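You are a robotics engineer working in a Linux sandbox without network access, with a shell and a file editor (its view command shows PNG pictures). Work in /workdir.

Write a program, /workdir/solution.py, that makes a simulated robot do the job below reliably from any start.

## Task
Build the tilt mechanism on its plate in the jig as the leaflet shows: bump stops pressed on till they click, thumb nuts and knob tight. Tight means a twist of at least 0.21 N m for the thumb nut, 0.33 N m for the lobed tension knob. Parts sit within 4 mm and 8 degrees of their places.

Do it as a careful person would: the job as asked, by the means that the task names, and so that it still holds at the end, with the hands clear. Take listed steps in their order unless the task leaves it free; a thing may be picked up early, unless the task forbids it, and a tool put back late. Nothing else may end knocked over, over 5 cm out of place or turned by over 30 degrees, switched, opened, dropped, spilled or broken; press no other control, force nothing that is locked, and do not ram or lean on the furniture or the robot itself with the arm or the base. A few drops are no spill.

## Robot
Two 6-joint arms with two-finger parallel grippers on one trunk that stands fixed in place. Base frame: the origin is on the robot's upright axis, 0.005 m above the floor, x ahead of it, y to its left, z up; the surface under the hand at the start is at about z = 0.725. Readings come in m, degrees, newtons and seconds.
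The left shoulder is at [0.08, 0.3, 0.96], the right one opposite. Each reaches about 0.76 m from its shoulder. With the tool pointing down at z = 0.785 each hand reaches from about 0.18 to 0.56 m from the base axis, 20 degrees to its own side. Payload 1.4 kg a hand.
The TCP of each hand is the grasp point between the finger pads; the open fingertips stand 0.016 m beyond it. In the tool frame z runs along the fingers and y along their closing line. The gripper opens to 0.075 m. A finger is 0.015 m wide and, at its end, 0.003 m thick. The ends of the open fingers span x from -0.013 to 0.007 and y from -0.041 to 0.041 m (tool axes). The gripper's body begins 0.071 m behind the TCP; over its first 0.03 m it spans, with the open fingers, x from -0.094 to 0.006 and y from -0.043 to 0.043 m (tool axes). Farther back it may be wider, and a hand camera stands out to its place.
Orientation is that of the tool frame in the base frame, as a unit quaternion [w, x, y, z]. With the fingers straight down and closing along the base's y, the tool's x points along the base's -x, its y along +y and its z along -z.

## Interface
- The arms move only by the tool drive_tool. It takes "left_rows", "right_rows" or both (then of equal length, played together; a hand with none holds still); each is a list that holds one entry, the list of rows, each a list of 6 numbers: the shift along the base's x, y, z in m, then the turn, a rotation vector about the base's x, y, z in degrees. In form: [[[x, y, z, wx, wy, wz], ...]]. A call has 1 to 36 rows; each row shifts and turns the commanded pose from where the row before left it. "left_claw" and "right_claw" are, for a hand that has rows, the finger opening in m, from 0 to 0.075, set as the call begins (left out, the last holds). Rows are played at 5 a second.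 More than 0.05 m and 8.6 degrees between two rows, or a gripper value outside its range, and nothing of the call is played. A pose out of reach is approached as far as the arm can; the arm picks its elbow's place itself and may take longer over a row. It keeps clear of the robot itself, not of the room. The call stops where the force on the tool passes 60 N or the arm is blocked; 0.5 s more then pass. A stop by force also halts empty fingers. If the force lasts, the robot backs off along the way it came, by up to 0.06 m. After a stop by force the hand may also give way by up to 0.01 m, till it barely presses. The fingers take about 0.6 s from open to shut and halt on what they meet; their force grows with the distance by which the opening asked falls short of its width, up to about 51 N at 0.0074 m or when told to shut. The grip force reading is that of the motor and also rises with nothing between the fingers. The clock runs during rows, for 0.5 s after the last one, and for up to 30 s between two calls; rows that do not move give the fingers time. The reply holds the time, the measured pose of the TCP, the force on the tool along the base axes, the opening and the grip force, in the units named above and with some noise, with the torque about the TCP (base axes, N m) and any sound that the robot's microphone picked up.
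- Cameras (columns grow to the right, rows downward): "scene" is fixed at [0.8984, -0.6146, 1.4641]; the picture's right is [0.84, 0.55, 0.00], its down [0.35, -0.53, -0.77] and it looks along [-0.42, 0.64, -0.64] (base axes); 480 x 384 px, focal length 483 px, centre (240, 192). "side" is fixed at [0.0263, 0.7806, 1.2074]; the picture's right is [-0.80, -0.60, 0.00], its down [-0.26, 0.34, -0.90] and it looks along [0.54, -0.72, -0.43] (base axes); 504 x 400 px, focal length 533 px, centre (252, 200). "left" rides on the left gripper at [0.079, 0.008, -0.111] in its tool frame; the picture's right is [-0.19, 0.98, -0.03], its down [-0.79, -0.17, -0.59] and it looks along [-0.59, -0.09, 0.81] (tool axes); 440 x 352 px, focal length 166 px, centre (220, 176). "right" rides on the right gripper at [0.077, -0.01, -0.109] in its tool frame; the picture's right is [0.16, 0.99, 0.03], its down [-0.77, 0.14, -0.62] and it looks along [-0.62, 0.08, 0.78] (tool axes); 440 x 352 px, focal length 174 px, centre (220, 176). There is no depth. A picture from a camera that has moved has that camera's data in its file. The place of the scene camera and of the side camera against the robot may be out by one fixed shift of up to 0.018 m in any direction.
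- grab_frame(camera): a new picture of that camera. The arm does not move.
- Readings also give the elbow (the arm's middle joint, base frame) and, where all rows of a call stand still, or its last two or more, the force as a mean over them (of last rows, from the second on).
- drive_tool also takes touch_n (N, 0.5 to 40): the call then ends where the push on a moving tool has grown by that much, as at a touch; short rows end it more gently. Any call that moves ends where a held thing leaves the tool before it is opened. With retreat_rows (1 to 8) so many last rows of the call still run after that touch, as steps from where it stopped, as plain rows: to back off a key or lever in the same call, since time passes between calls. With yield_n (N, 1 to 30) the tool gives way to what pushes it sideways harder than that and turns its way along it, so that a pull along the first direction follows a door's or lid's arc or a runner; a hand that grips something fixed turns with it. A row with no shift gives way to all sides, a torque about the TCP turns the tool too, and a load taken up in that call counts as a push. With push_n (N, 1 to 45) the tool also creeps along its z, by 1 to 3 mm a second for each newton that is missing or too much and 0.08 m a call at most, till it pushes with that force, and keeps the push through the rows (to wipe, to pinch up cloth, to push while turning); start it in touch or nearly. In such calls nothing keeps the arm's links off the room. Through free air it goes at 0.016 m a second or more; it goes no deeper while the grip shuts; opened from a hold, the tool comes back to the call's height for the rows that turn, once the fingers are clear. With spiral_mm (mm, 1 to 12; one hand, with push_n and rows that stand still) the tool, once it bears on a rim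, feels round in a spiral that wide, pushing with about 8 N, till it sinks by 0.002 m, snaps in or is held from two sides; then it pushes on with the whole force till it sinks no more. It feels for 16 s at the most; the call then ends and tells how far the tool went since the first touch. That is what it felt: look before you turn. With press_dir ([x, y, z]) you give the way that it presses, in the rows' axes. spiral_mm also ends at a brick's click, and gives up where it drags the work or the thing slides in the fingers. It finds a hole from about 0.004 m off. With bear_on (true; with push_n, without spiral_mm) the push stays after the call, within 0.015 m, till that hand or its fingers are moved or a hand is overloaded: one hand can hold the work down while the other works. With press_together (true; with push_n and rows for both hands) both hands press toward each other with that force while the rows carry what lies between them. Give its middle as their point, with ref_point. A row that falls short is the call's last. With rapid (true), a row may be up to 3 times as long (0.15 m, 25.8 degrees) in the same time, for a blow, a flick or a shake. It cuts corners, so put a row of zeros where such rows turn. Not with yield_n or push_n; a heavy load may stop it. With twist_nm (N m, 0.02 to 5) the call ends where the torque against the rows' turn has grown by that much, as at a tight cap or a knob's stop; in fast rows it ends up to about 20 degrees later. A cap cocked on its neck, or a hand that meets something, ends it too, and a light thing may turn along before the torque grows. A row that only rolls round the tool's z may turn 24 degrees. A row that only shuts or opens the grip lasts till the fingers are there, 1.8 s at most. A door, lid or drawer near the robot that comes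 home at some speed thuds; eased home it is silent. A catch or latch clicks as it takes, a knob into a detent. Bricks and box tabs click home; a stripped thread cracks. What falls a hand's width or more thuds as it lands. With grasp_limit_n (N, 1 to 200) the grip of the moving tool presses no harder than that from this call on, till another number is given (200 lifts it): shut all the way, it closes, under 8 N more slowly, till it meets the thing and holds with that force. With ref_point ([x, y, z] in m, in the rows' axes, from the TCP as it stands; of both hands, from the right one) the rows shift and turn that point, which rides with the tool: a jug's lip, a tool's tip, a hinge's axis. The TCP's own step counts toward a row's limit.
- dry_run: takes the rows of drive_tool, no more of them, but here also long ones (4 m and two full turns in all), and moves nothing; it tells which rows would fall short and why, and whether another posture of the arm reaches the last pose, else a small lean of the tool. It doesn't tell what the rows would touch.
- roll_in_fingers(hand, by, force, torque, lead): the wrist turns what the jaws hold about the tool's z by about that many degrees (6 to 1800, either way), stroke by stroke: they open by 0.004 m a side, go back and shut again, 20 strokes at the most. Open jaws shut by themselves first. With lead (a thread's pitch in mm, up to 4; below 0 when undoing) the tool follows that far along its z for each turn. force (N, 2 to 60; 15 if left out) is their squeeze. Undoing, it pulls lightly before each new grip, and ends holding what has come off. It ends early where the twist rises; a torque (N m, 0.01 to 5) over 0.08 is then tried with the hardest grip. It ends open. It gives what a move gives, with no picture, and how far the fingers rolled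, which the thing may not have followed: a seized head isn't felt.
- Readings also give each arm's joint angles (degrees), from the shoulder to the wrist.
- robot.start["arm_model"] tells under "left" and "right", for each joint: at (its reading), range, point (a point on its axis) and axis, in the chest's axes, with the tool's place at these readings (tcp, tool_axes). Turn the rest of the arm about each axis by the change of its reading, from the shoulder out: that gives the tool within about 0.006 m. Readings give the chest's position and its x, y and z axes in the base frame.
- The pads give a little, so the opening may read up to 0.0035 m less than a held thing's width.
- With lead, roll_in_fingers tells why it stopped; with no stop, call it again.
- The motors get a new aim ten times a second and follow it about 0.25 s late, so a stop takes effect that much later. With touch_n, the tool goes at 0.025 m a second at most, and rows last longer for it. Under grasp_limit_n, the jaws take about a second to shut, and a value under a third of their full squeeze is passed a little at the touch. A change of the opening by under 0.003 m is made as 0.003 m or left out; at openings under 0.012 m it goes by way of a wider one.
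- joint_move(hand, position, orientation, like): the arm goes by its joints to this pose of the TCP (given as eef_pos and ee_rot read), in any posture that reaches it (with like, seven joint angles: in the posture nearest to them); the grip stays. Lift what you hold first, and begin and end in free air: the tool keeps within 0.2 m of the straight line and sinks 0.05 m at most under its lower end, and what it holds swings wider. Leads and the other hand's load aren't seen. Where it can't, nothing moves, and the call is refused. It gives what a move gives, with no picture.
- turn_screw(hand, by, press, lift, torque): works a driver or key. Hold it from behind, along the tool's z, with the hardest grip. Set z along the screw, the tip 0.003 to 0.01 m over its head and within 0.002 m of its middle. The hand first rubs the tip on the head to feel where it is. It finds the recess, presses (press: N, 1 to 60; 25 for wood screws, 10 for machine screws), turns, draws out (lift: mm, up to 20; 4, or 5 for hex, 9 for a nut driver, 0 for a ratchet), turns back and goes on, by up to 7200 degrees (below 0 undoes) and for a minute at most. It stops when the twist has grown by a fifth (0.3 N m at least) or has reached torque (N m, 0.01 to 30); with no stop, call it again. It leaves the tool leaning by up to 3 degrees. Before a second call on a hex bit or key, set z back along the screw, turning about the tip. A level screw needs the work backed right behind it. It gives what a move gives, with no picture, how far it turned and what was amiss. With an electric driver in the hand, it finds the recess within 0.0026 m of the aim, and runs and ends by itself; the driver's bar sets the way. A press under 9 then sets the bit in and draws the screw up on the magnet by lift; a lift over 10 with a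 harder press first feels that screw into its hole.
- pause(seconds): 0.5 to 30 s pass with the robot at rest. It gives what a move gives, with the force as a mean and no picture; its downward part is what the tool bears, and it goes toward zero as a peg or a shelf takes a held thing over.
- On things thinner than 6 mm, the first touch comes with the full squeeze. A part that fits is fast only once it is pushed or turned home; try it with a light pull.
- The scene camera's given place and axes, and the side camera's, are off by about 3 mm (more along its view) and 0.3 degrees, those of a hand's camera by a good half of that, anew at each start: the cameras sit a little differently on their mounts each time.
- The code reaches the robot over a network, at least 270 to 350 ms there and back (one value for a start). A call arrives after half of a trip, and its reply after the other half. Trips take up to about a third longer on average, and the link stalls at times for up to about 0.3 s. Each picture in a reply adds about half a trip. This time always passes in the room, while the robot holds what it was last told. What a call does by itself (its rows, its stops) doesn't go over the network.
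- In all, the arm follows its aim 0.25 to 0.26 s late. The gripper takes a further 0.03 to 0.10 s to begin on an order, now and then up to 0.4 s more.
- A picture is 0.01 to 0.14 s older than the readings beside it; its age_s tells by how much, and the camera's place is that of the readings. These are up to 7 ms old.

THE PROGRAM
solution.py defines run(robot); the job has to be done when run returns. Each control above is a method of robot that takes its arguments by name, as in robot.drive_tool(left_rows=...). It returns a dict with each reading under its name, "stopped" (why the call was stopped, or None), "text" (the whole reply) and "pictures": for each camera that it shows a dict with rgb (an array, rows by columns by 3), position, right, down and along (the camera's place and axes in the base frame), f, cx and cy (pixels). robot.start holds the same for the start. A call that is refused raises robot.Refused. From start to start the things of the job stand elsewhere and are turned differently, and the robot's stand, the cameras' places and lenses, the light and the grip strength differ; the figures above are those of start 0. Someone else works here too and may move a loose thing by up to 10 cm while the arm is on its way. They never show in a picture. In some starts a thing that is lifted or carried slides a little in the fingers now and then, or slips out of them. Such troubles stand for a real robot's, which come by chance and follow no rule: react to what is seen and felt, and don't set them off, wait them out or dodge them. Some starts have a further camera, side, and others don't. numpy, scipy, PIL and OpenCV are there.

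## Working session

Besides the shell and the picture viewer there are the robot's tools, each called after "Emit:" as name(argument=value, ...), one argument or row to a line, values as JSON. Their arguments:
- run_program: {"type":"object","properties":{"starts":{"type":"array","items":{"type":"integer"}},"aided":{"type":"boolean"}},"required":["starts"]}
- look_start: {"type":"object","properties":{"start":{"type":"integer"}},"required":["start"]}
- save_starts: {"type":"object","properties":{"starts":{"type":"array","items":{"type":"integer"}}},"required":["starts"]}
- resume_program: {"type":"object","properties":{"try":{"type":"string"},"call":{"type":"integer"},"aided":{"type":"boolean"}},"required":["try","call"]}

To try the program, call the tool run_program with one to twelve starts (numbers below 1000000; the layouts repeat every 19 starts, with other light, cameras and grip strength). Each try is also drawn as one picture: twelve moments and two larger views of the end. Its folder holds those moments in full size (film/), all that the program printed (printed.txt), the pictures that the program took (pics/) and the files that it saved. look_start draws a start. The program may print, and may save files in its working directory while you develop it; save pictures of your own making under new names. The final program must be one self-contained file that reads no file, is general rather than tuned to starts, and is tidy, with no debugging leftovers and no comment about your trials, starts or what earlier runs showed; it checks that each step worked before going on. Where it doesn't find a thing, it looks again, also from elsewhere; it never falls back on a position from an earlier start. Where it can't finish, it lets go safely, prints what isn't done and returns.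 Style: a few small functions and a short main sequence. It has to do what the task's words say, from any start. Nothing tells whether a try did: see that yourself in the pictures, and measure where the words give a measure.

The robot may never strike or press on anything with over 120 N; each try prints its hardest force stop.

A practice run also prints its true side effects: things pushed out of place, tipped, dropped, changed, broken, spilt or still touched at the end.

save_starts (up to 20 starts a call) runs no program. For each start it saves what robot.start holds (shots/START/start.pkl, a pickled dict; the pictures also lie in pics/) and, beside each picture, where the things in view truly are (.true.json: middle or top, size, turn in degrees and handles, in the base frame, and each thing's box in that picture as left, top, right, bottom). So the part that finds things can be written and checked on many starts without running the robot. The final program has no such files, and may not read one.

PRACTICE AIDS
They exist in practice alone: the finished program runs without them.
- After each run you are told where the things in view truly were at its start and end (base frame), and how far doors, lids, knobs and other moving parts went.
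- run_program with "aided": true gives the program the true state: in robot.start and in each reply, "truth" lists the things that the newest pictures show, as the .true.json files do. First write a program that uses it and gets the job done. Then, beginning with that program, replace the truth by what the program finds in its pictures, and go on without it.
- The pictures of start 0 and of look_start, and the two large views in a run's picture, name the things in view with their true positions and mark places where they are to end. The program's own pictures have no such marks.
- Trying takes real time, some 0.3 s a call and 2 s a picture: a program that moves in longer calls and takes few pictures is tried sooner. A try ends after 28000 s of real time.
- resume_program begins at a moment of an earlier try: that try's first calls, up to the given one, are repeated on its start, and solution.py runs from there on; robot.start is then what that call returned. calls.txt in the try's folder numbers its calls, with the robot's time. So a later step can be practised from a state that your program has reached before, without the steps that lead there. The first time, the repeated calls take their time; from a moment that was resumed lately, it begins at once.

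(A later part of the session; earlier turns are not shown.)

```bash
cd /workdir && cat src/a_geometry.py src/b_belief.py src/c_view.py
```

```text
"""Build the tilt mechanism in its jig with two arms and their hand cameras.

Lengths are in mm and angles in degrees. A pose is a 4 x 4 matrix in the base frame.
"""
from collections import defaultdict, namedtuple
from copy import copy
from itertools import product

import cv2
import numpy as np
from scipy.ndimage import gaussian_filter1d
from scipy.spatial.transform import Rotation

inv, norm = np.linalg.inv, np.linalg.norm
X, Y, Z = np.eye(3)


class Failed(Exception):
    """A step did not work."""


# ---------------------------------------------------------------- poses

def shift(vector):
    vector = np.asarray(vector, float)
    pose = np.tile(np.eye(4), vector.shape[:-1] + (1, 1))
    pose[..., :3, 3] = vector
    return pose


def turn(axis, angle=1.0):
    vector = np.asarray(angle, float)[..., None] * axis
    pose = shift(0 * vector)
    matrix = Rotation.from_rotvec(vector.reshape(-1, 3), degrees=True).as_matrix()
    pose[..., :3, :3] = matrix.reshape(vector.shape + (3,))
    return pose


def place_of(pose):
    return pose[..., :3, 3]


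def turn_of(pose):
    return Rotation.from_matrix(pose[..., :3, :3]).as_rotvec(degrees=True)


def tilt_of(pose):
    return np.degrees(np.arccos(np.clip(pose[..., 2, 2], -1, 1)))


def raised(pose, height):
    return shift(np.asarray(height, float)[..., None] * Z) @ pose


def scaled(pose, factor):
    """The same pose in another unit of length."""
    return shift((factor - 1) * place_of(pose)) @ pose


def carry(pose, points):
    """Points given in a pose's own frame, as seen from outside it."""
    points = np.asarray(points, float)
    if pose.ndim == 2:
        return points @ pose[:3, :3].T + pose[:3, 3]
    return points @ np.swapaxes(pose[..., :3, :3], -1, -2) + pose[..., None, :3, 3]


def nudge(step):
    """The pose of a shift and a rotation vector, given as six numbers."""
    return shift(step[:3]) @ turn(np.asarray(step[3:], float))


def step_between(start, end):
    """The shift and the rotation vector, in base axes, from one pose to another."""
    return np.concatenate([place_of(end) - place_of(start), turn_of(end @ inv(start))], -1)


def stepped(pose, step):
    """The pose after such a step."""
    return shift(place_of(pose)) @ nudge(step) @ shift(-place_of(pose)) @ pose


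def unit(vector):
    return vector / (norm(vector, axis=-1, keepdims=True) + 1e-12)


def heading_of(vector):
    return np.degrees(np.arctan2(vector[..., 1], vector[..., 0]))


def tool_pose(place, heading, lean):
    """Fingers down, swung forward by lean; their closing line lies level, across the heading."""
    return shift(place) @ turn(Z, heading) @ turn(Y, 180 - np.asarray(lean))


# ---------------------------------------------------------------- the arm

SHOULDER = {"left": np.array([60., 300, 960]), "right": np.array([60., -300, 960])}
JOINT_AXES = np.array([Z, Y, Y, Y, X, Z])
LINKS = np.array([[20., 0, 0], [0, 0, 264], [-60, 0, 245], [0, 0, 74], [0, 0, 0], [44, 0, 167]])
JOINT_LOW, JOINT_HIGH = np.array([[-120, -88, 22, -88, -88, -118], [120, 118, 175, 88, 88, 118]])
GIVE = np.array([0.72, 0.72, 0.72, 5.3, 5.3, 5.3])  # how far each joint yields to one N m
STICTION = np.array([0.3, 0.6, 0.45, 0.38, 0.38, 0.38])  # how far the aim must lead a joint to break it loose


def link_poses(side, angles, base=np.eye(4), stretch=np.zeros(6)):
    """The pose at the end of each link; the last one is the tool's."""
    poses = [shift(SHOULDER[side]) @ base]
    for link in turn(JOINT_AXES, angles) @ shift(LINKS + stretch[:, None] * Z):
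        poses.append(poses[-1] @ link)
    return np.array(poses[1:])


def joint_angles(side, pose):
    """Inverse kinematics of one or many poses; out of reach, the elbow comes out straight."""
    wrist = place_of(pose @ shift(-LINKS[5])) - SHOULDER[side]
    swing = heading_of(wrist)
    axes = (turn(Z, -swing) @ pose)[..., :3, :3]
    pitch = (np.arctan2(axes[..., 0, 2], axes[..., 2, 2]) + 0.5) % (2 * np.pi) - 0.5
    bend = -np.arcsin(np.clip(axes[..., 1, 2], -1, 1))
    roll = np.arctan2(axes[..., 1, 0], axes[..., 1, 1])
    out = norm(wrist[..., :2], axis=-1) - LINKS[0, 0] - LINKS[3, 2] * np.sin(pitch)
    up = wrist[..., 2] - LINKS[3, 2] * np.cos(pitch)
    upper, fore = norm(LINKS[1]), norm(LINKS[2])
    elbow = np.arccos(np.clip((out ** 2 + up ** 2 - upper ** 2 - fore ** 2) / (2 * upper * fore), -1, 1))
    lift = np.arctan2(out, up) - np.arctan2(fore * np.sin(elbow), upper + fore * np.cos(elbow))
    elbow = elbow + np.arctan2(-LINKS[2, 0], LINKS[2, 2])
    return np.degrees(np.stack([np.radians(swing), lift, elbow, pitch - lift - elbow, bend, roll], -1))


def gravity_torques(side, angles):
    """Rough load on each joint in N m, which is what makes the arm sag."""
    poses = link_poses(side, angles)
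    ends = place_of(poses)
    centres = np.array([(ends[0] + ends[1]) / 2, (ends[1] + ends[2]) / 2, ends[3], ends[3] + 70 * poses[5, :3, 2]])
    weights, borne_by = np.array([12, 12, 5, 8]), np.array([1, 2, 3, 5])
    torques = np.zeros(6)
    for joint in range(1, 6):
        moment = (weights * (borne_by >= joint)) @ (centres - ends[joint - 1]) / 1000
        torques[joint] = np.cross(Z, moment) @ poses[joint - 1, :3, :3] @ JOINT_AXES[joint]
    return torques


def pressing(side, angles):
    """How far the aim must lead each joint for the tool to press straight down with one newton."""
    poses = link_poses(side, angles)
    arms = place_of(poses[-1]) - np.r_[[SHOULDER[side]], place_of(poses[:-1])]
    return GIVE * np.einsum("nij,nj,ni->n", poses[:, :3, :3], JOINT_AXES, np.cross(Z, arms)) / 1000


def line(side, start, goal):
    """Poses at short steps from one to another: the joints turn evenly, but the climb is steady and a short way straight."""
    first, last = joint_angles(side, np.array([start, goal]))
    shares = np.linspace(0, 1, int(max(norm(place_of(goal - start)) / 10, np.abs(last - first).max() / 5)) + 2)
    poses = np.array([link_poses(side, first + t * (last - first))[-1] for t in shares])
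    straight = slice(0 if norm(place_of(goal - start)[:2]) < 60 else 2, 3)
    poses[:, straight, 3] = (place_of(start) + shares[:, None] * place_of(goal - start))[:, straight]
    return poses


def paced(poses, speed):
    """Poses along a line, one for each fifth of a second, easing in and out."""
    steps = step_between(poses[:-1], poses[1:])
    times = np.r_[0, np.cumsum(np.maximum(5 * norm(steps[:, :3], axis=1) / speed, norm(steps[:, 3:], axis=1) / 7.5) + 1e-6)]
    count = int(times[-1]) + 1
    shares = np.cumsum(np.convolve(np.ones(count), np.ones(min(count, 3))))
    stages = np.interp(shares / shares[-1] * times[-1], times, np.arange(len(times))) - 1e-9
    return [stepped(poses[int(stage)], stage % 1 * steps[int(stage)]) for stage in stages]
from a_geometry import *
# ---------------------------------------------------------------- what the robot believes

class Belief:
    """Kalman filter over the jig's pose and size and over the errors of both arms' readings.

    The work is described in the jig's frame: origin under the plate's middle on the board's top,
    lengths as designed. The state is the jig's x, y, z, heading and size, then ARM_DOUBT for each arm.
    """
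    ARM_DOUBT = np.array([
        [3, 3, 3, 0.3, 0.9, 0.3],  # the shoulder's pose
        [1.5, 1.5, 1.5, 2.5, 2.5, 2.5],  # joint offsets
        [0, 0.1, 0.06, 0.4, 0.4, 0],  # sag for each N m
        [0, 2.5, 2.5, 1, 0, 1],  # link lengths
        [1.5, 1.5, 2.2, 0.17, 0.17, 0.17],  # the camera's seat
        [0.12, 0.1, 0.1, 0.08, 0.1, 0.1]])  # play
    ARM = {"left": 5, "right": 41}

    def __init__(self):
        self.mean = np.r_[520, 0, 740, 0, 0.95, np.zeros(72)]
        self.cover = np.diag(np.r_[20, 20, 10, 4, 0.03, self.ARM_DOUBT.ravel(), self.ARM_DOUBT.ravel()] ** 2)

    @property
    def size(self):
        return self.mean[4]

    def to_base(self, pose):
        return shift(self.mean[:3]) @ turn(Z, self.mean[3]) @ scaled(pose, self.size)

    def to_jig(self, pose):
        return scaled(turn(Z, -self.mean[3]) @ shift(-self.mean[:3]) @ pose, 1 / self.size)

    def errors(self, side):
        return self.mean[self.ARM[side]:][:36].reshape(6, 6)

    def tool(self, side, reading):
        """Where in the jig's frame a tool is that reads this pose."""
        base, offset, sag, stretch, _, play = self.errors(side)
        angles = joint_angles(side, reading)
        bent = link_poses(side, angles + offset + sag * gravity_torques(side, angles) + play, nudge(base), stretch)
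        return self.to_jig(bent[-1] @ inv(link_poses(side, angles)[-1]) @ reading)

    def reading(self, side, pose):
        """What the tool reads when it is at this pose in the jig's frame."""
        reading = wanted = self.to_base(pose)
        for _ in range(4):
            reading = reading @ inv(self.to_base(self.tool(side, reading))) @ wanted
        return reading

    def seat(self, side, mount):
        """The camera's pose on its tool."""
        return scaled(mount @ nudge(self.errors(side)[4]), 1 / self.size)

    def expect(self, side, reading, mount):
        """The camera's pose in the jig's frame, and how it changes with the state."""
        pose, slope = self.tool(side, reading) @ self.seat(side, mount), np.zeros((6, len(self.mean)))
        for i in np.r_[0:5, self.ARM[side] + np.flatnonzero(self.ARM_DOUBT)]:
            self.mean[i] += 1e-4
            slope[:, i] = step_between(pose, self.tool(side, reading) @ self.seat(side, mount)) / 1e-4
            self.mean[i] -= 1e-4
        return pose, slope

    def gain(self, slope, weight):
        return self.cover @ slope.T @ inv(np.eye(len(slope)) + weight @ slope @ self.cover @ slope.T) @ weight

    def narrow(self, gain, slope):
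        self.cover = self.cover - gain @ slope @ self.cover
        self.cover = (self.cover + self.cover.T) / 2

    def learn(self, side, reading, mount, seen, weight):
        """Take in a camera pose found in a picture; weight is the picture's information on it."""
        prior = self.mean.copy()
        for _ in range(4):
            pose, slope = self.expect(side, reading, mount)
            miss, gain = step_between(pose, seen), self.gain(slope, weight)
            self.mean = prior + gain @ (miss + slope @ (self.mean - prior))
            if norm(miss) < 4:
                break
        self.narrow(gain, slope)

    def learn_seat(self, side, mount, miss, weight):
        """Take in how far from their place the fingers show in the hand's own picture."""
        slope = np.zeros((3, len(self.mean)))
        slope[:, self.ARM[side] + 24:][:, :3] = -mount[:3, :3]
        gain = self.gain(slope, weight)
        self.mean = self.mean + gain @ miss
        self.narrow(gain, slope)

    def moved(self, side, change):
        """The play of each joint is forgotten as far as the arm has moved."""
        play = np.arange(30, 36) + self.ARM[side]
        keep = np.ones(len(self.mean))
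        keep[play] = np.exp(-0.1 - (np.abs(change) + np.abs(change).mean()) / 10)
        self.mean = self.mean * keep
        self.cover = self.cover * np.outer(keep, keep)
        self.cover[play, play] += (1 - keep[play] ** 2) * self.ARM_DOUBT[5] ** 2

    def doubt_jig(self, amount):
        """The jig lies loose on the table and may have slid by about this much."""
        self.cover[[0, 1, 3], [0, 1, 3]] += (amount * np.array([1, 1, 0.25])) ** 2
from b_belief import *
# ---------------------------------------------------------------- pictures and the jig in them

PLATE_TOP, TABLE = 4, -12
BOARD = np.array([(180., -400), (180, 400), (-120, 400), (-120, -400)])
PLATE = np.array([(85., -120), (85, -92), (56, -60), (56, 20), (85, 46.3), (85, 120)])
PLATE = np.r_[PLATE, PLATE[::-1] * [-1, 1]]
PLATE_EDGES = {1: (.08, .92), 2: (.04, .96), 3: (.08, .92), 4: (.04, .36), 5: (.06, .18), 11: (.06, .18)}


def camera_pose(picture):
    pose = shift(1000 * np.array(picture["position"]))
    axes = np.array([picture["right"], picture["down"], picture["along"]]).T
    pose[:3, :3] = Rotation.from_matrix(axes).as_matrix()
    return pose


class View:
    """A picture with its camera's pose in the jig's frame; free marks what the hand doesn't hide."""

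    def __init__(self, picture, pose):
        self.pixels = np.array(picture["rgb"], np.uint8)
        self.focal, self.centre = picture["f"], np.array([picture["cx"], picture["cy"]]) - 0.5
        self.pose = pose
        self.free = np.pad(np.ones(np.subtract(self.pixels.shape[:2], 4), np.uint8), 2)

    @property
    def rgb(self):
        return np.float32(self.pixels)

    def depth(self, points):
        return (points - place_of(self.pose)) @ self.pose[:3, 2]

    def project(self, points):
        local = (points - place_of(self.pose)) @ self.pose[:3, :3]
        return self.focal * local[..., :2] / np.maximum(local[..., 2:], 1) + self.centre

    def without(self, solids):
        """The same view, but blind where these solids are."""
        view = copy(self)
        view.free = self.free.copy()
        for corners in (solid.reshape(-1, 3) for solid in solids if self.depth(solid).max() > 10):
            hull = cv2.convexHull(self.project(corners).clip(-4000, 4000).round().astype(np.int32))
            cv2.fillConvexPoly(view.free, hull, 0)
            cv2.polylines(view.free, [hull], True, 0, 3)
        return view

    def shows(self, pixels):
        return sample(self.free, pixels, cv2.INTER_NEAREST) > 0

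    def across(self, points, outward, along):
        """The unit normals in the picture of edges that run through these points."""
        pixels = self.project(points)
        normals = unit(self.project(points + along) - pixels)[..., ::-1] * [1, -1]
        return normals * np.sign(np.sum((self.project(points + outward) - pixels) * normals, -1))[..., None]

    def slopes(self, points, normals):
        """How many pixels each edge moves along its normal for a mm that its point moves."""
        local = (points - place_of(self.pose)) @ self.pose[:3, :3]
        back = -np.sum(normals * local[:, :2], 1) / local[:, 2]
        return (np.c_[normals, back] * self.focal / local[:, 2:]) @ self.pose[:3, :3].T


def sample(image, pixels, method=cv2.INTER_LINEAR):
    """The image's values at an array of pixel places."""
    flat = np.asarray(pixels, np.float32).reshape(-1, 2).clip(-4000, 4000)
    grid = np.resize(flat, (len(flat) // 256 + 1, 256, 2))
    values = cv2.remap(image, grid, None, method, borderMode=cv2.BORDER_REPLICATE)
    return values.reshape((-1,) + image.shape[2:])[:len(flat)].reshape(pixels.shape[:-1] + image.shape[2:])


def woodness(rgb):
    red, blue = rgb[..., 0], rgb[..., 2]
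    return np.clip(5 * (red - blue) / (red + blue + 40), 0, 1)


def edge_profiles(image, pixels, normals, reach):
    """Offsets along the normals, and the height of the image's step at each of them."""
    pitch, blur = (0.5, 0.8) if reach < 6 else (1.0, 2.5)
    offsets = np.arange(-reach - 3 * blur, reach + 3 * blur + 0.01, pitch)
    line = pixels[:, None] + normals[:, None] * offsets[:, None]
    aside = (normals[:, ::-1] * [1, -1])[:, None]
    values = sum(sample(image, line + k * aside, cv2.INTER_CUBIC) for k in (-1, 0, 1)) / 3
    return offsets, gaussian_filter1d(values, blur / pitch, axis=1, order=1) * 2.5 * blur / pitch


def strongest(offsets, steps, reach):
    """The offset and height of each profile's best step; the height is 0 where it has no peak."""
    best = np.where(np.abs(offsets) <= reach, steps * (1 - 0.3 * (offsets / reach) ** 2), -np.inf).argmax(1)
    before, peak, after = (steps[np.arange(len(best)), best + k] for k in (-1, 0, 1))
    between = np.clip(0.5 * (before - after) / np.minimum(before - 2 * peak + after, -1e-9), -1, 1)
    return offsets[best] + between * (offsets[1] - offsets[0]), peak * (peak >= np.maximum(before, after))


def jig_outline():
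    """Points on the plate's and the board's outline: place, direction, and the height of the edge's foot."""
    pieces = [(BOARD[i], BOARD[(i + 1) % 4], (.01, .99), 0, -10.6, 8) for i in range(4)]
    for i, span in PLATE_EDGES.items():
        a, b = PLATE[i], PLATE[(i + 1) % 12]
        pieces += [(a, b, span, PLATE_TOP, 0, 3), (b * [-1, 1], a * [-1, 1], 1 - np.array(span), PLATE_TOP, 0, 3)]
    rows = [[*(a + t * (b - a)), top, *unit(b - a), 0, foot] for a, b, span, top, foot, gap in pieces
            for t in np.linspace(*span, int(norm(b - a) * abs(span[1] - span[0]) / gap) + 1)]
    return np.split(np.array(rows), [3, 6], axis=1)


JIG_OUTLINE = jig_outline()


def jig_edges(view, reach):
    """The outline's points that show as edges: the points, the pixels found and their normals."""
    points, along, foot = JIG_OUTLINE
    outward, on_plate = np.cross(along, Z), points[:, 2] > 0
    facing = np.sum((place_of(view.pose) - points) * outward, 1) > 0
    points = np.where(facing[:, None], np.c_[points[:, :2], foot], points)
    pixels, normals = view.project(points), view.across(points, outward, along)
    keep = view.shows(pixels) & (view.depth(points) > 30)
    points, pixels, normals, on_plate = points[keep], pixels[keep], normals[keep], on_plate[keep]
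    if len(points) < 10:
        return points, pixels, normals
    red, _, blue = cv2.split(view.rgb)
    layers = np.dstack([red / 100, (blue - red) / 50]) if reach < 6 else woodness(view.rgb)[..., None] * np.float32([1, -1])
    offsets, steps = edge_profiles(layers, pixels, normals, reach)
    offsets, heights = strongest(offsets, np.where(on_plate[:, None], steps[..., 0], steps[..., 1]), reach)
    good = heights > 0.25
    return points[good], (pixels + normals * (offsets + 0.18)[:, None])[good], normals[good]


def track_jig(view, cover):
    """Move the view's pose till the jig's outline lies on its edges.

    Returns the picture's information on that pose and how many points agree.
    """
    expected, weight, agree = view.pose, np.zeros((6, 6)), 0
    doubt = np.sqrt(np.trace(cover[:3, :3]) + 9 * np.trace(cover[3:, 3:]))
    for reach in [r for r in (40, 30, 20, 12, 8) if r < 4 * doubt] + [5, 3, 2.5]:
        points, found, normals = jig_edges(view, reach)
        if len(points) < 10:
            return np.zeros((6, 6)), 0
        spread = max(reach / 6, 0.4)
        for _ in range(4):
            miss = np.sum((view.project(points) - found) * normals, 1)
            slopes = view.slopes(points, normals)
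            slopes = np.c_[-slopes, np.radians(np.cross(slopes, points - place_of(view.pose)))]
            trust = 0.5 / (spread ** 2 + miss ** 2)
            weight = slopes.T @ (slopes * trust[:, None])
            pull = slopes.T @ (trust * miss) + inv(cover) @ step_between(expected, view.pose)
            view.pose = stepped(view.pose, -np.linalg.solve(weight + inv(cover), pull))
        agree = np.sum(np.abs(miss) < 0.7)
    return weight, agree


def plan_points(xs, ys, height):
    """A level grid of points: rows run along x, columns along y."""
    return np.stack(np.broadcast_arrays(xs[:, None], ys[None, :], float(height)), -1)


def search_jig(view, reach):
    """Where the jig's pattern of wood fits best, as a pose in the frame that the view now has."""
    xs, ys = np.arange(-200 - reach, 261 + reach, 4.), np.arange(-480 - reach, 481 + reach, 4.)
    points = plan_points(xs, ys, 0)
    pixels = view.project(points)
    wood = (sample(woodness(view.rgb), pixels) - 0.4) * (view.shows(pixels) & (view.depth(points) > 30))
    fits = []
    for heading in np.arange(-24, 25, 2.):
        pattern = np.full((116, 241), -0.5, np.float32)
        for outline, value in ((BOARD, 1), (PLATE, -3)):
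            corners = (outline @ turn(Z, heading)[:2, :2].T + [200, 480]) / 4
            cv2.fillPoly(pattern, [corners[:, ::-1].round().astype(np.int32)], value)
        _, score, _, (column, row) = cv2.minMaxLoc(cv2.matchTemplate(np.float32(wood), pattern, cv2.TM_CCORR))
        fits.append((score, 4 * row - reach, 4 * column - reach, heading))
    _, x, y, heading = max(fits)
    return shift([x, y, 0]) @ turn(Z, heading)
```

```bash
cd /workdir && cat src/d_shape.py src/e_parts.py
```

```text
from c_view import *
# ---------------------------------------------------------------- shapes, and fitting them to pictures

def circle(count=24):
    return carry(turn(Z, np.arange(count) * 360 / count), [X / 2])[:, 0, :2]


def loft(outline, *levels):
    """A solid as a stack of counter-clockwise rings: the outline at each scale and height."""
    return np.array([np.c_[scale * np.array(outline), np.full(len(outline), z)] for scale, z in levels])


def drum(diameter, low, high, x=0, y=0):
    return loft(circle(12 if diameter < 10 else 24), (diameter, low), (diameter, high)) + [x, y, 0]


def block(xs, ys, zs):
    return loft([(xs[0], ys[0]), (xs[1], ys[0]), (xs[1], ys[1]), (xs[0], ys[1])], (1, zs[0]), (1, zs[1]))


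def rod(*levels):
    return carry(turn(Y, 90), loft(circle(), *levels))


def edges_of(solid, hole):
    """Rows of a point on an edge, its direction, the normals of its two faces, its length and whether it is sharp."""
    runs = np.roll(solid, -1, 1) - solid
    up = unit(np.cross(solid[0], runs[0]).sum(0)) + 0 * solid[:1]
    sides = unit(np.cross(runs[:-1], np.diff(solid, axis=0)))
    faces = np.r_[-up, up][:len(solid)] if hole else np.r_[-up, sides, up]
    edges = [(solid, runs, faces, faces)] if hole else [
        (solid, runs, faces[1:], faces[:-1]), (solid[:-1], np.diff(solid, axis=0), np.roll(sides, 1, 1), sides)]
    rows = []
    for start, run, first, second in np.concatenate([np.stack(edge, -2).reshape(-1, 4, 3) for edge in edges]):
        count = int(norm(run) / min(3.5 + norm(run) / 25, 10)) + 1
        if hole or np.cross(first, second) @ run > 1e-6:
            rows += [np.r_[start + (k + 0.5) / count * run, unit(run), first, second, norm(run) / count,
                           hole or first @ second < 0.6] for k in range(count)]
    return rows


class Shape:
    """Solids, the holes through them, and solids that are mostly out of sight."""

    def __init__(self, solids, holes=(), hidden=()):
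        self.solids = [*solids, *hidden]
        self.corners = np.concatenate([solid.reshape(-1, 3) for solid in self.solids])
        rows = np.array(sum([edges_of(s, False) for s in solids] + [edges_of(h, True) for h in holes], []))
        self.points, self.along, self.first, self.second = np.split(rows[:, :12], 4, axis=1)
        self.length, self.sharp = rows[:, 12], rows[:, 13] > 0

    def edges(self, poses, view):
        """The edge points that face a view: whose pose they are, their places, normals in the picture, lengths in pixels."""
        sight = carry(inv(poses), [place_of(view.pose)]) - self.points
        first, second = np.sum(sight * self.first, -1) > 0, np.sum(sight * self.second, -1) > 0
        owner, index = np.nonzero((first != second) | (first & self.sharp))
        points, along = (np.einsum("nij,nj->ni", poses[owner, :3, :3], local[index]) for local in (self.points, self.along))
        points += place_of(poses)[owner]
        run = view.project(points + along) - view.project(points)
        return owner, points, unit(run)[:, ::-1] * [1, -1], norm(run, axis=1) * self.length[index]


def find_edges(shape, pose, view, reach):
    """The shape's edge points with the pixels found for them, their normals and weights."""
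    _, points, normals, length = shape.edges(pose[None], view)
    pixels = view.project(points)
    keep = view.shows(pixels) & (view.depth(points) > 30)
    points, normals, pixels, weights = points[keep], normals[keep], pixels[keep], (np.minimum(length, 3) / 3)[keep]
    if not keep.any():
        return points, pixels, normals, weights, weights
    offsets, steps = edge_profiles(view.rgb, pixels, normals, reach)
    offsets, heights = strongest(offsets, norm(steps, axis=-1), reach)
    return points, pixels + normals * offsets[:, None], normals, weights, heights ** 2 / (heights ** 2 + 25 ** 2)


def fit_shape(shape, pose, views, cover, reaches=(3, 2, 1.5, 1.5), expected=None):
    """Move a shape onto its edges in the views; cover tells how far it may be from where it is expected.

    Returns the pose, the pictures' information on it and the share of edges that were found.
    """
    expected = pose if expected is None else expected
    for reach in reaches:
        found = [(view, *find_edges(shape, pose, view, reach)) for view in views]
        start, spread = pose, max(reach / 4, 0.4)
        for _ in range(3):
            weight, pull, agree, total = np.zeros((6, 6)), inv(cover) @ step_between(expected, pose), 0, 1e-9
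            for view, points, pixels, normals, share, clear in found:
                points = carry(pose @ inv(start), points)
                miss = np.sum((view.project(points) - pixels) * normals, 1)
                slopes = view.slopes(points, normals)
                slopes = np.c_[slopes, np.radians(np.cross(points - place_of(pose), slopes))]
                trust = share * clear / (spread ** 2 + miss ** 2)
                weight += slopes.T @ (slopes * trust[:, None])
                pull += slopes.T @ (trust * miss)
                agree, total = agree + np.sum(share * clear * (np.abs(miss) < 0.8)), total + share.sum()
            pose = stepped(pose, -np.linalg.solve(weight + inv(cover), pull))
    return pose, weight, agree / total
from d_shape import *
# ---------------------------------------------------------------- the jig and the parts

STUDS = [(28, 88), (-28, 88), (28, -80), (-28, -80)]
LONG_STUD = (0, -32)
LONG_STUD_SOLID = drum(8, 0, 99, *LONG_STUD)
FIXTURES = [
    loft(BOARD, (1, TABLE), (1, 0)), loft(PLATE, (1, 0), (1, PLATE_TOP)), LONG_STUD_SOLID, drum(6, 0, 15, 0, 32),
    *[drum(6, 0, 47, *stud) for stud in STUDS],
    *[drum(6, 0, 14, x, -32) for x in (-30, 30)],
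    *[block((x - 10, x + 10), (-12, 20), (0, 10)) for x in (-30, 30)],
    *[block((x - 2, x + 2), (46, 66), (0, 28)) for x in (-30, 70)],
    *[block((-49, 49), (y - 7, y + 7), (0, 7)) for y in (-128, 128)],
    *[block((x - 7, x + 7), (y - 12, y + 12), (0, 7)) for x in (-92, 92) for y in (-104, 90)],
    *[drum(6, 0, 12, 74, y) for y in (172, 218, 264, 310)],
    *[drum(12, 0, 15, x, y) for x, y in ((20, 215), (90, -170), (91, -235), (95, -310))],
    *[block((x - 4, x + 4), (y - 12, y + 12), (0, 22)) for x, y in ((-68, 296), (-11, 296), (-50, 365), (60, 365))],
    *[block((-36, 36), (y - 4, y + 4), (0, 12)) for y in (-216, -316)], block((-24, -16), (334, 342), (0, 18))]


def spins(count, span=360):
    return turn(Z, np.arange(count) * span / count)


SPINS, HALF_TURNS, ON_SIDE, ON_HEAD = spins(24), spins(2), turn(Y, 90), turn(Y, 180)
# Colours against the table's: the least and most of ln(red / green), ln(green / blue) and ln(brightness).
RED = [(0.5, 0.1, -1.5), (1.5, 3, 0.3)]
BRASS = [(0.1, 0.45, -2), (0.55, 3, 0.6)]
BLUE = [(-1.5, -1, -1.8), (0.05, -0.15, 0)]
WHITE = [(-0.05, -0.07, -0.55), (0.11, 0.15, 0.7)]
BLACK = [(-0.15, -0.15, -2.5), (0.2, 0.25, -0.75)]
SLATE = [(-0.12, -0.16, -1.2), (0.04, 0.02, 0.1)]
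MIRROR = [(-0.06, -0.08, -1.2), (0.28, 0.45, 0.15)]


class Kind:
    """A kind of part, standing upright on its origin.

    Each grip is a closing line (None: any line across z), the point for the pads' middle and the width there.
    Its twins are the poses in which it works the same, its rests those in which it can lie on level ground.
    """

    def __init__(self, name, colour, sure_score, shape, grips, twins, rests):
        self.name, self.colour, self.sure_score, self.shape, self.grips = name, np.array(colour), sure_score, shape, grips
        self.twins, self.round, self.reversible = twins, len(twins) >= len(SPINS), len(twins) > len(SPINS)
        self.size = np.ptp(shape.corners, axis=0)
        self.sway = min(0.55 * np.degrees(np.arctan2(self.size[:2].min(), self.size[2])), 17)
        self.middle = (shape.corners.min(0) + shape.corners.max(0)) / 2
        self.rests = self.set_down(np.concatenate(rests))

    def coloured(self, colours):
        return np.all((colours > self.colour[0]) & (colours < self.colour[1]), 1)

    def nearest_twin(self, pose, other):
        """Of the poses that are as good as this one, the most like the other."""
        twins = pose @ self.twins
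        twin = twins[norm(turn_of(twins @ inv(other)), axis=1).argmin()]
        return twin @ turn(Z, self.round * turn_of(inv(twin) @ other)[2])

    def set_down(self, poses):
        """These poses, shifted so that the part's middle is over the origin and its lowest point at zero height."""
        poses = shift(-carry(poses, [self.middle])[:, 0]) @ poses
        return shift(-carry(poses, self.shape.corners)[..., 2].min(1)[:, None] * Z) @ poses


def tube(name, colour, sure_score, width, height, bore, grip_height):
    """A round part that works either way up."""
    return Kind(name, colour, sure_score, Shape([drum(width, 0, height)], [drum(bore, 0, height)]),
                [(None, grip_height * Z, width), (None, (height - grip_height) * Z, width), (Z, height / 2 * Z, height)],
                np.r_[SPINS, SPINS @ shift(height * Z) @ ON_HEAD], [SPINS[:1], spins(12, 180) @ ON_SIDE])


SADDLE = [(-12, 0), (12, 0), (12, 22), (7.2, 22), (5.4, 18.3), (5.4, 10), (-5.4, 10), (-5.4, 18.3), (-7.2, 22), (-12, 22)]
LOBES = circle(36) * (44.6 + 3.1 * np.cos(np.arange(36) * np.pi / 3))[:, None]

STOP = Kind("bump stop", RED, 0.5, Shape([loft(circle(), (16, 0), (16, 17), (10, 21))], [drum(6.6, 0, 21)[:1]]),
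            [(None, 11 * Z, 16), (Z, 10.5 * Z, 21)], SPINS, [[np.eye(4), ON_HEAD], SPINS @ ON_SIDE])
BUSH = Kind("saddle bush", WHITE, 0.45, Shape([carry(turn(Z, 90) @ turn(X, 90), loft(SADDLE, (1, -6), (1, 6)))]),
            [(Y, 16 * Z, 24), (X, 16 * Z, 12), (Z, 11 * Z, 22)], HALF_TURNS,
            [spins(12, 180), spins(12, 180) @ ON_HEAD, SPINS @ ON_SIDE, SPINS @ turn(X, 90)])
PIN = Kind("pivot pin", MIRROR, 0.5, Shape([rod((14, -42), (14, -38), (10, -38), (10, 38), (14, 38), (14, 42))]),
           [(Y, np.array([x, 0, 1.]), 10) for x in (-5, 5)], (HALF_TURNS[:, None] @ turn(X, np.arange(-18, 19, 9))).reshape(-1, 4, 4),
           [spins(36, 180)])
SMALL_SPRING = tube("small spring", BRASS, 0.38, 12.2, 14.6, 8.5, 10)
LEVER = Kind("height lever rod", MIRROR, 0.56,
             Shape([rod((8, -45), (8, -39), (14, -39), (14, -35), (8, -35), (8, -25), (14, -25), (14, -21), (8, -21), (8, 105)),
                    block((-7, 7), (-34, -4), (-1.5, 1.5)), block((105, 139), (-10.5, 10.5), (-3, 3))]),
             [(Y, np.array([35, 0, 1.]), 8)], SPINS[:1], [spins(96)])
SLEEVE = tube("spacer sleeve", MIRROR, 0.66, 14, 30, 6.5, 21)
COVER = Kind("mechanism cover", SLATE, 0.55,
             Shape([block((-42, 42), (-99, 99), (0, 4)), drum(38, 4, 30, 0, 28)],
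                   [drum(7.5, 0, 4, x, y - 4) for x, y in STUDS] + [drum(9.3, 0, 4, 0, -36), drum(28.5, 4, 30, 0, 28)[1:]]),
             [(None, np.array([0, 28, 17.]), 38)], SPINS[:1], [spins(96)])
NUT = Kind("thumb nut", BRASS, 0.55, Shape([drum(21.6, 4, 13)], [drum(6, 0, 13), drum(13, 0, 4)[:1]], [drum(13, 0, 4)]),
           [(None, 11 * Z, 22), (None, 7 * Z, 22), (Z, 6.5 * Z, 13)], SPINS, [[np.eye(4), ON_HEAD], SPINS @ ON_SIDE])
TENSION_SPRING = tube("tension spring", BLUE, 0.42, 21.6, 39.5, 14.5, 28)
DISC = tube("thrust disc", WHITE, 0.66, 32, 8, 9.2, 7)
KNOB = Kind("tension knob", BLACK, 0.62, Shape([loft(LOBES, (1, 9), (1, 28), (0.82, 32))], [], [drum(25, 0, 9)]),
            [(turn(Z, angle)[:3, 0], z * Z, 43 if angle % 60 else 47.7) for z in (20, 11) for angle in range(0, 180, 30)], spins(6),
            [spins(5, 60), spins(5, 60) @ ON_HEAD, SPINS @ ON_SIDE @ turn(Z, 30)])
COVER.rests = shift(12 * Z) @ COVER.rests

# Where the parts go, in the leaflet's order, from how far above that they first meet their seat, and the push to get them in.
Seat = namedtuple("Seat", "kind pose rim force")
SEATS = [
    *[Seat(STOP, shift([x, -32, 4]), 10, 10) for x in (30, -30)],
    *[Seat(BUSH, shift([x, 4, 4]), 6, 14) for x in (30, -30)],
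    Seat(PIN, shift([0, 4, 19.5]), 11, 5),
    Seat(SMALL_SPRING, shift([0, 32, 4]), 11, 3),
    Seat(LEVER, shift([0, 56, 20.5]), 11, 4),
    *[Seat(SLEEVE, shift([*stud, 4]), 43, 5) for stud in STUDS[::-1]],
    Seat(COVER, shift([0, 4, 34]), 65, 6),
    *[Seat(NUT, shift([*stud, 38]), 9, 5) for stud in STUDS],
    Seat(TENSION_SPRING, shift([*LONG_STUD, 38]), 61, 3),
    Seat(DISC, shift([*LONG_STUD, 78]), 21, 3),
    Seat(KNOB, shift([*LONG_STUD, 86]), 13, 5)]
TORQUES = {NUT: 0.21, KNOB: 0.33}
HOMES = {PIN: shift([-40, 296, 19.5]), LEVER: shift([-20, 365, 19.5]), DISC: shift([90, -235, 6])}


class Part:
    def __init__(self, kind, pose, score=1):
        self.kind, self.pose, self.score, self.fitted, self.failures, self.moves = kind, pose, score, False, [], 0

    def overlaps(self, other):
        """Whether either part's middle lies in or close to the other's box."""
        return any(np.all(np.abs(carry(inv(a.pose), b.middle) - a.kind.middle) < a.kind.size / 2 + 4)
                   for a, b in ((self, other), (other, self)))

    @property
    def sure(self):
        return self.score > self.kind.sure_score

    @property
    def lying(self):
        return 20 < tilt_of(self.pose) < 160

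    @property
    def middle(self):
        return carry(self.pose, self.kind.middle)

    @property
    def rests(self):
        """The ways in which the part can lie where it is."""
        return shift([*self.middle[:2], BARE.floor(self.middle)]) @ self.kind.rests

    @property
    def solids(self):
        return [carry(self.pose, solid) for solid in self.kind.shape.solids]


def solids_of(parts):
    return [solid for part in parts for solid in part.solids]


class Ground:
    """A map of the heights of the table, the jig and these solids: half mm over the table for each square mm."""
    CORNER, SIZE = np.array([-450, -700]), (950, 1400)

    def __init__(self, solids=()):
        self.maps = {0: np.zeros(self.SIZE, np.uint16)}
        for solid in sorted([*FIXTURES, *solids], key=lambda s: s[..., 2].max()):
            rings = (solid[..., :2] - self.CORNER)[..., ::-1].round().astype(np.int32)
            outline = rings[0] if np.ptp(rings, axis=0).max() < 1 else cv2.convexHull(rings.reshape(-1, 2))
            cv2.fillPoly(self.maps[0], [outline], 2 * float(solid[..., 2].max() - TABLE))

    def height(self, points, margin=0):
        """The greatest height within the margin round each point, or the least for a margin below zero."""
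        if margin not in self.maps:
            disc = cv2.getStructuringElement(cv2.MORPH_ELLIPSE, (2 * abs(margin) + 1,) * 2)
            self.maps[margin] = (cv2.dilate if margin > 0 else cv2.erode)(self.maps[0], disc)
        rows, columns = ((points[..., k] + (0.5 - self.CORNER[k])).astype(int).clip(0, self.SIZE[k] - 1) for k in (0, 1))
        return self.maps[margin][rows, columns] / 2 + TABLE

    def floor(self, points):
        """The height without what is too narrow to stand on."""
        if "floor" not in self.maps:
            self.maps["floor"] = cv2.morphologyEx(self.maps[0], cv2.MORPH_OPEN, np.ones((25, 25)))
        return self.height(points, "floor")

    def headroom(self, poses, points, margin):
        """How far each pose could sink before one of its points comes down on something."""
        points = carry(poses, points)
        return (points[..., 2] - self.height(points, margin)).min(-1)


BARE = Ground()
```

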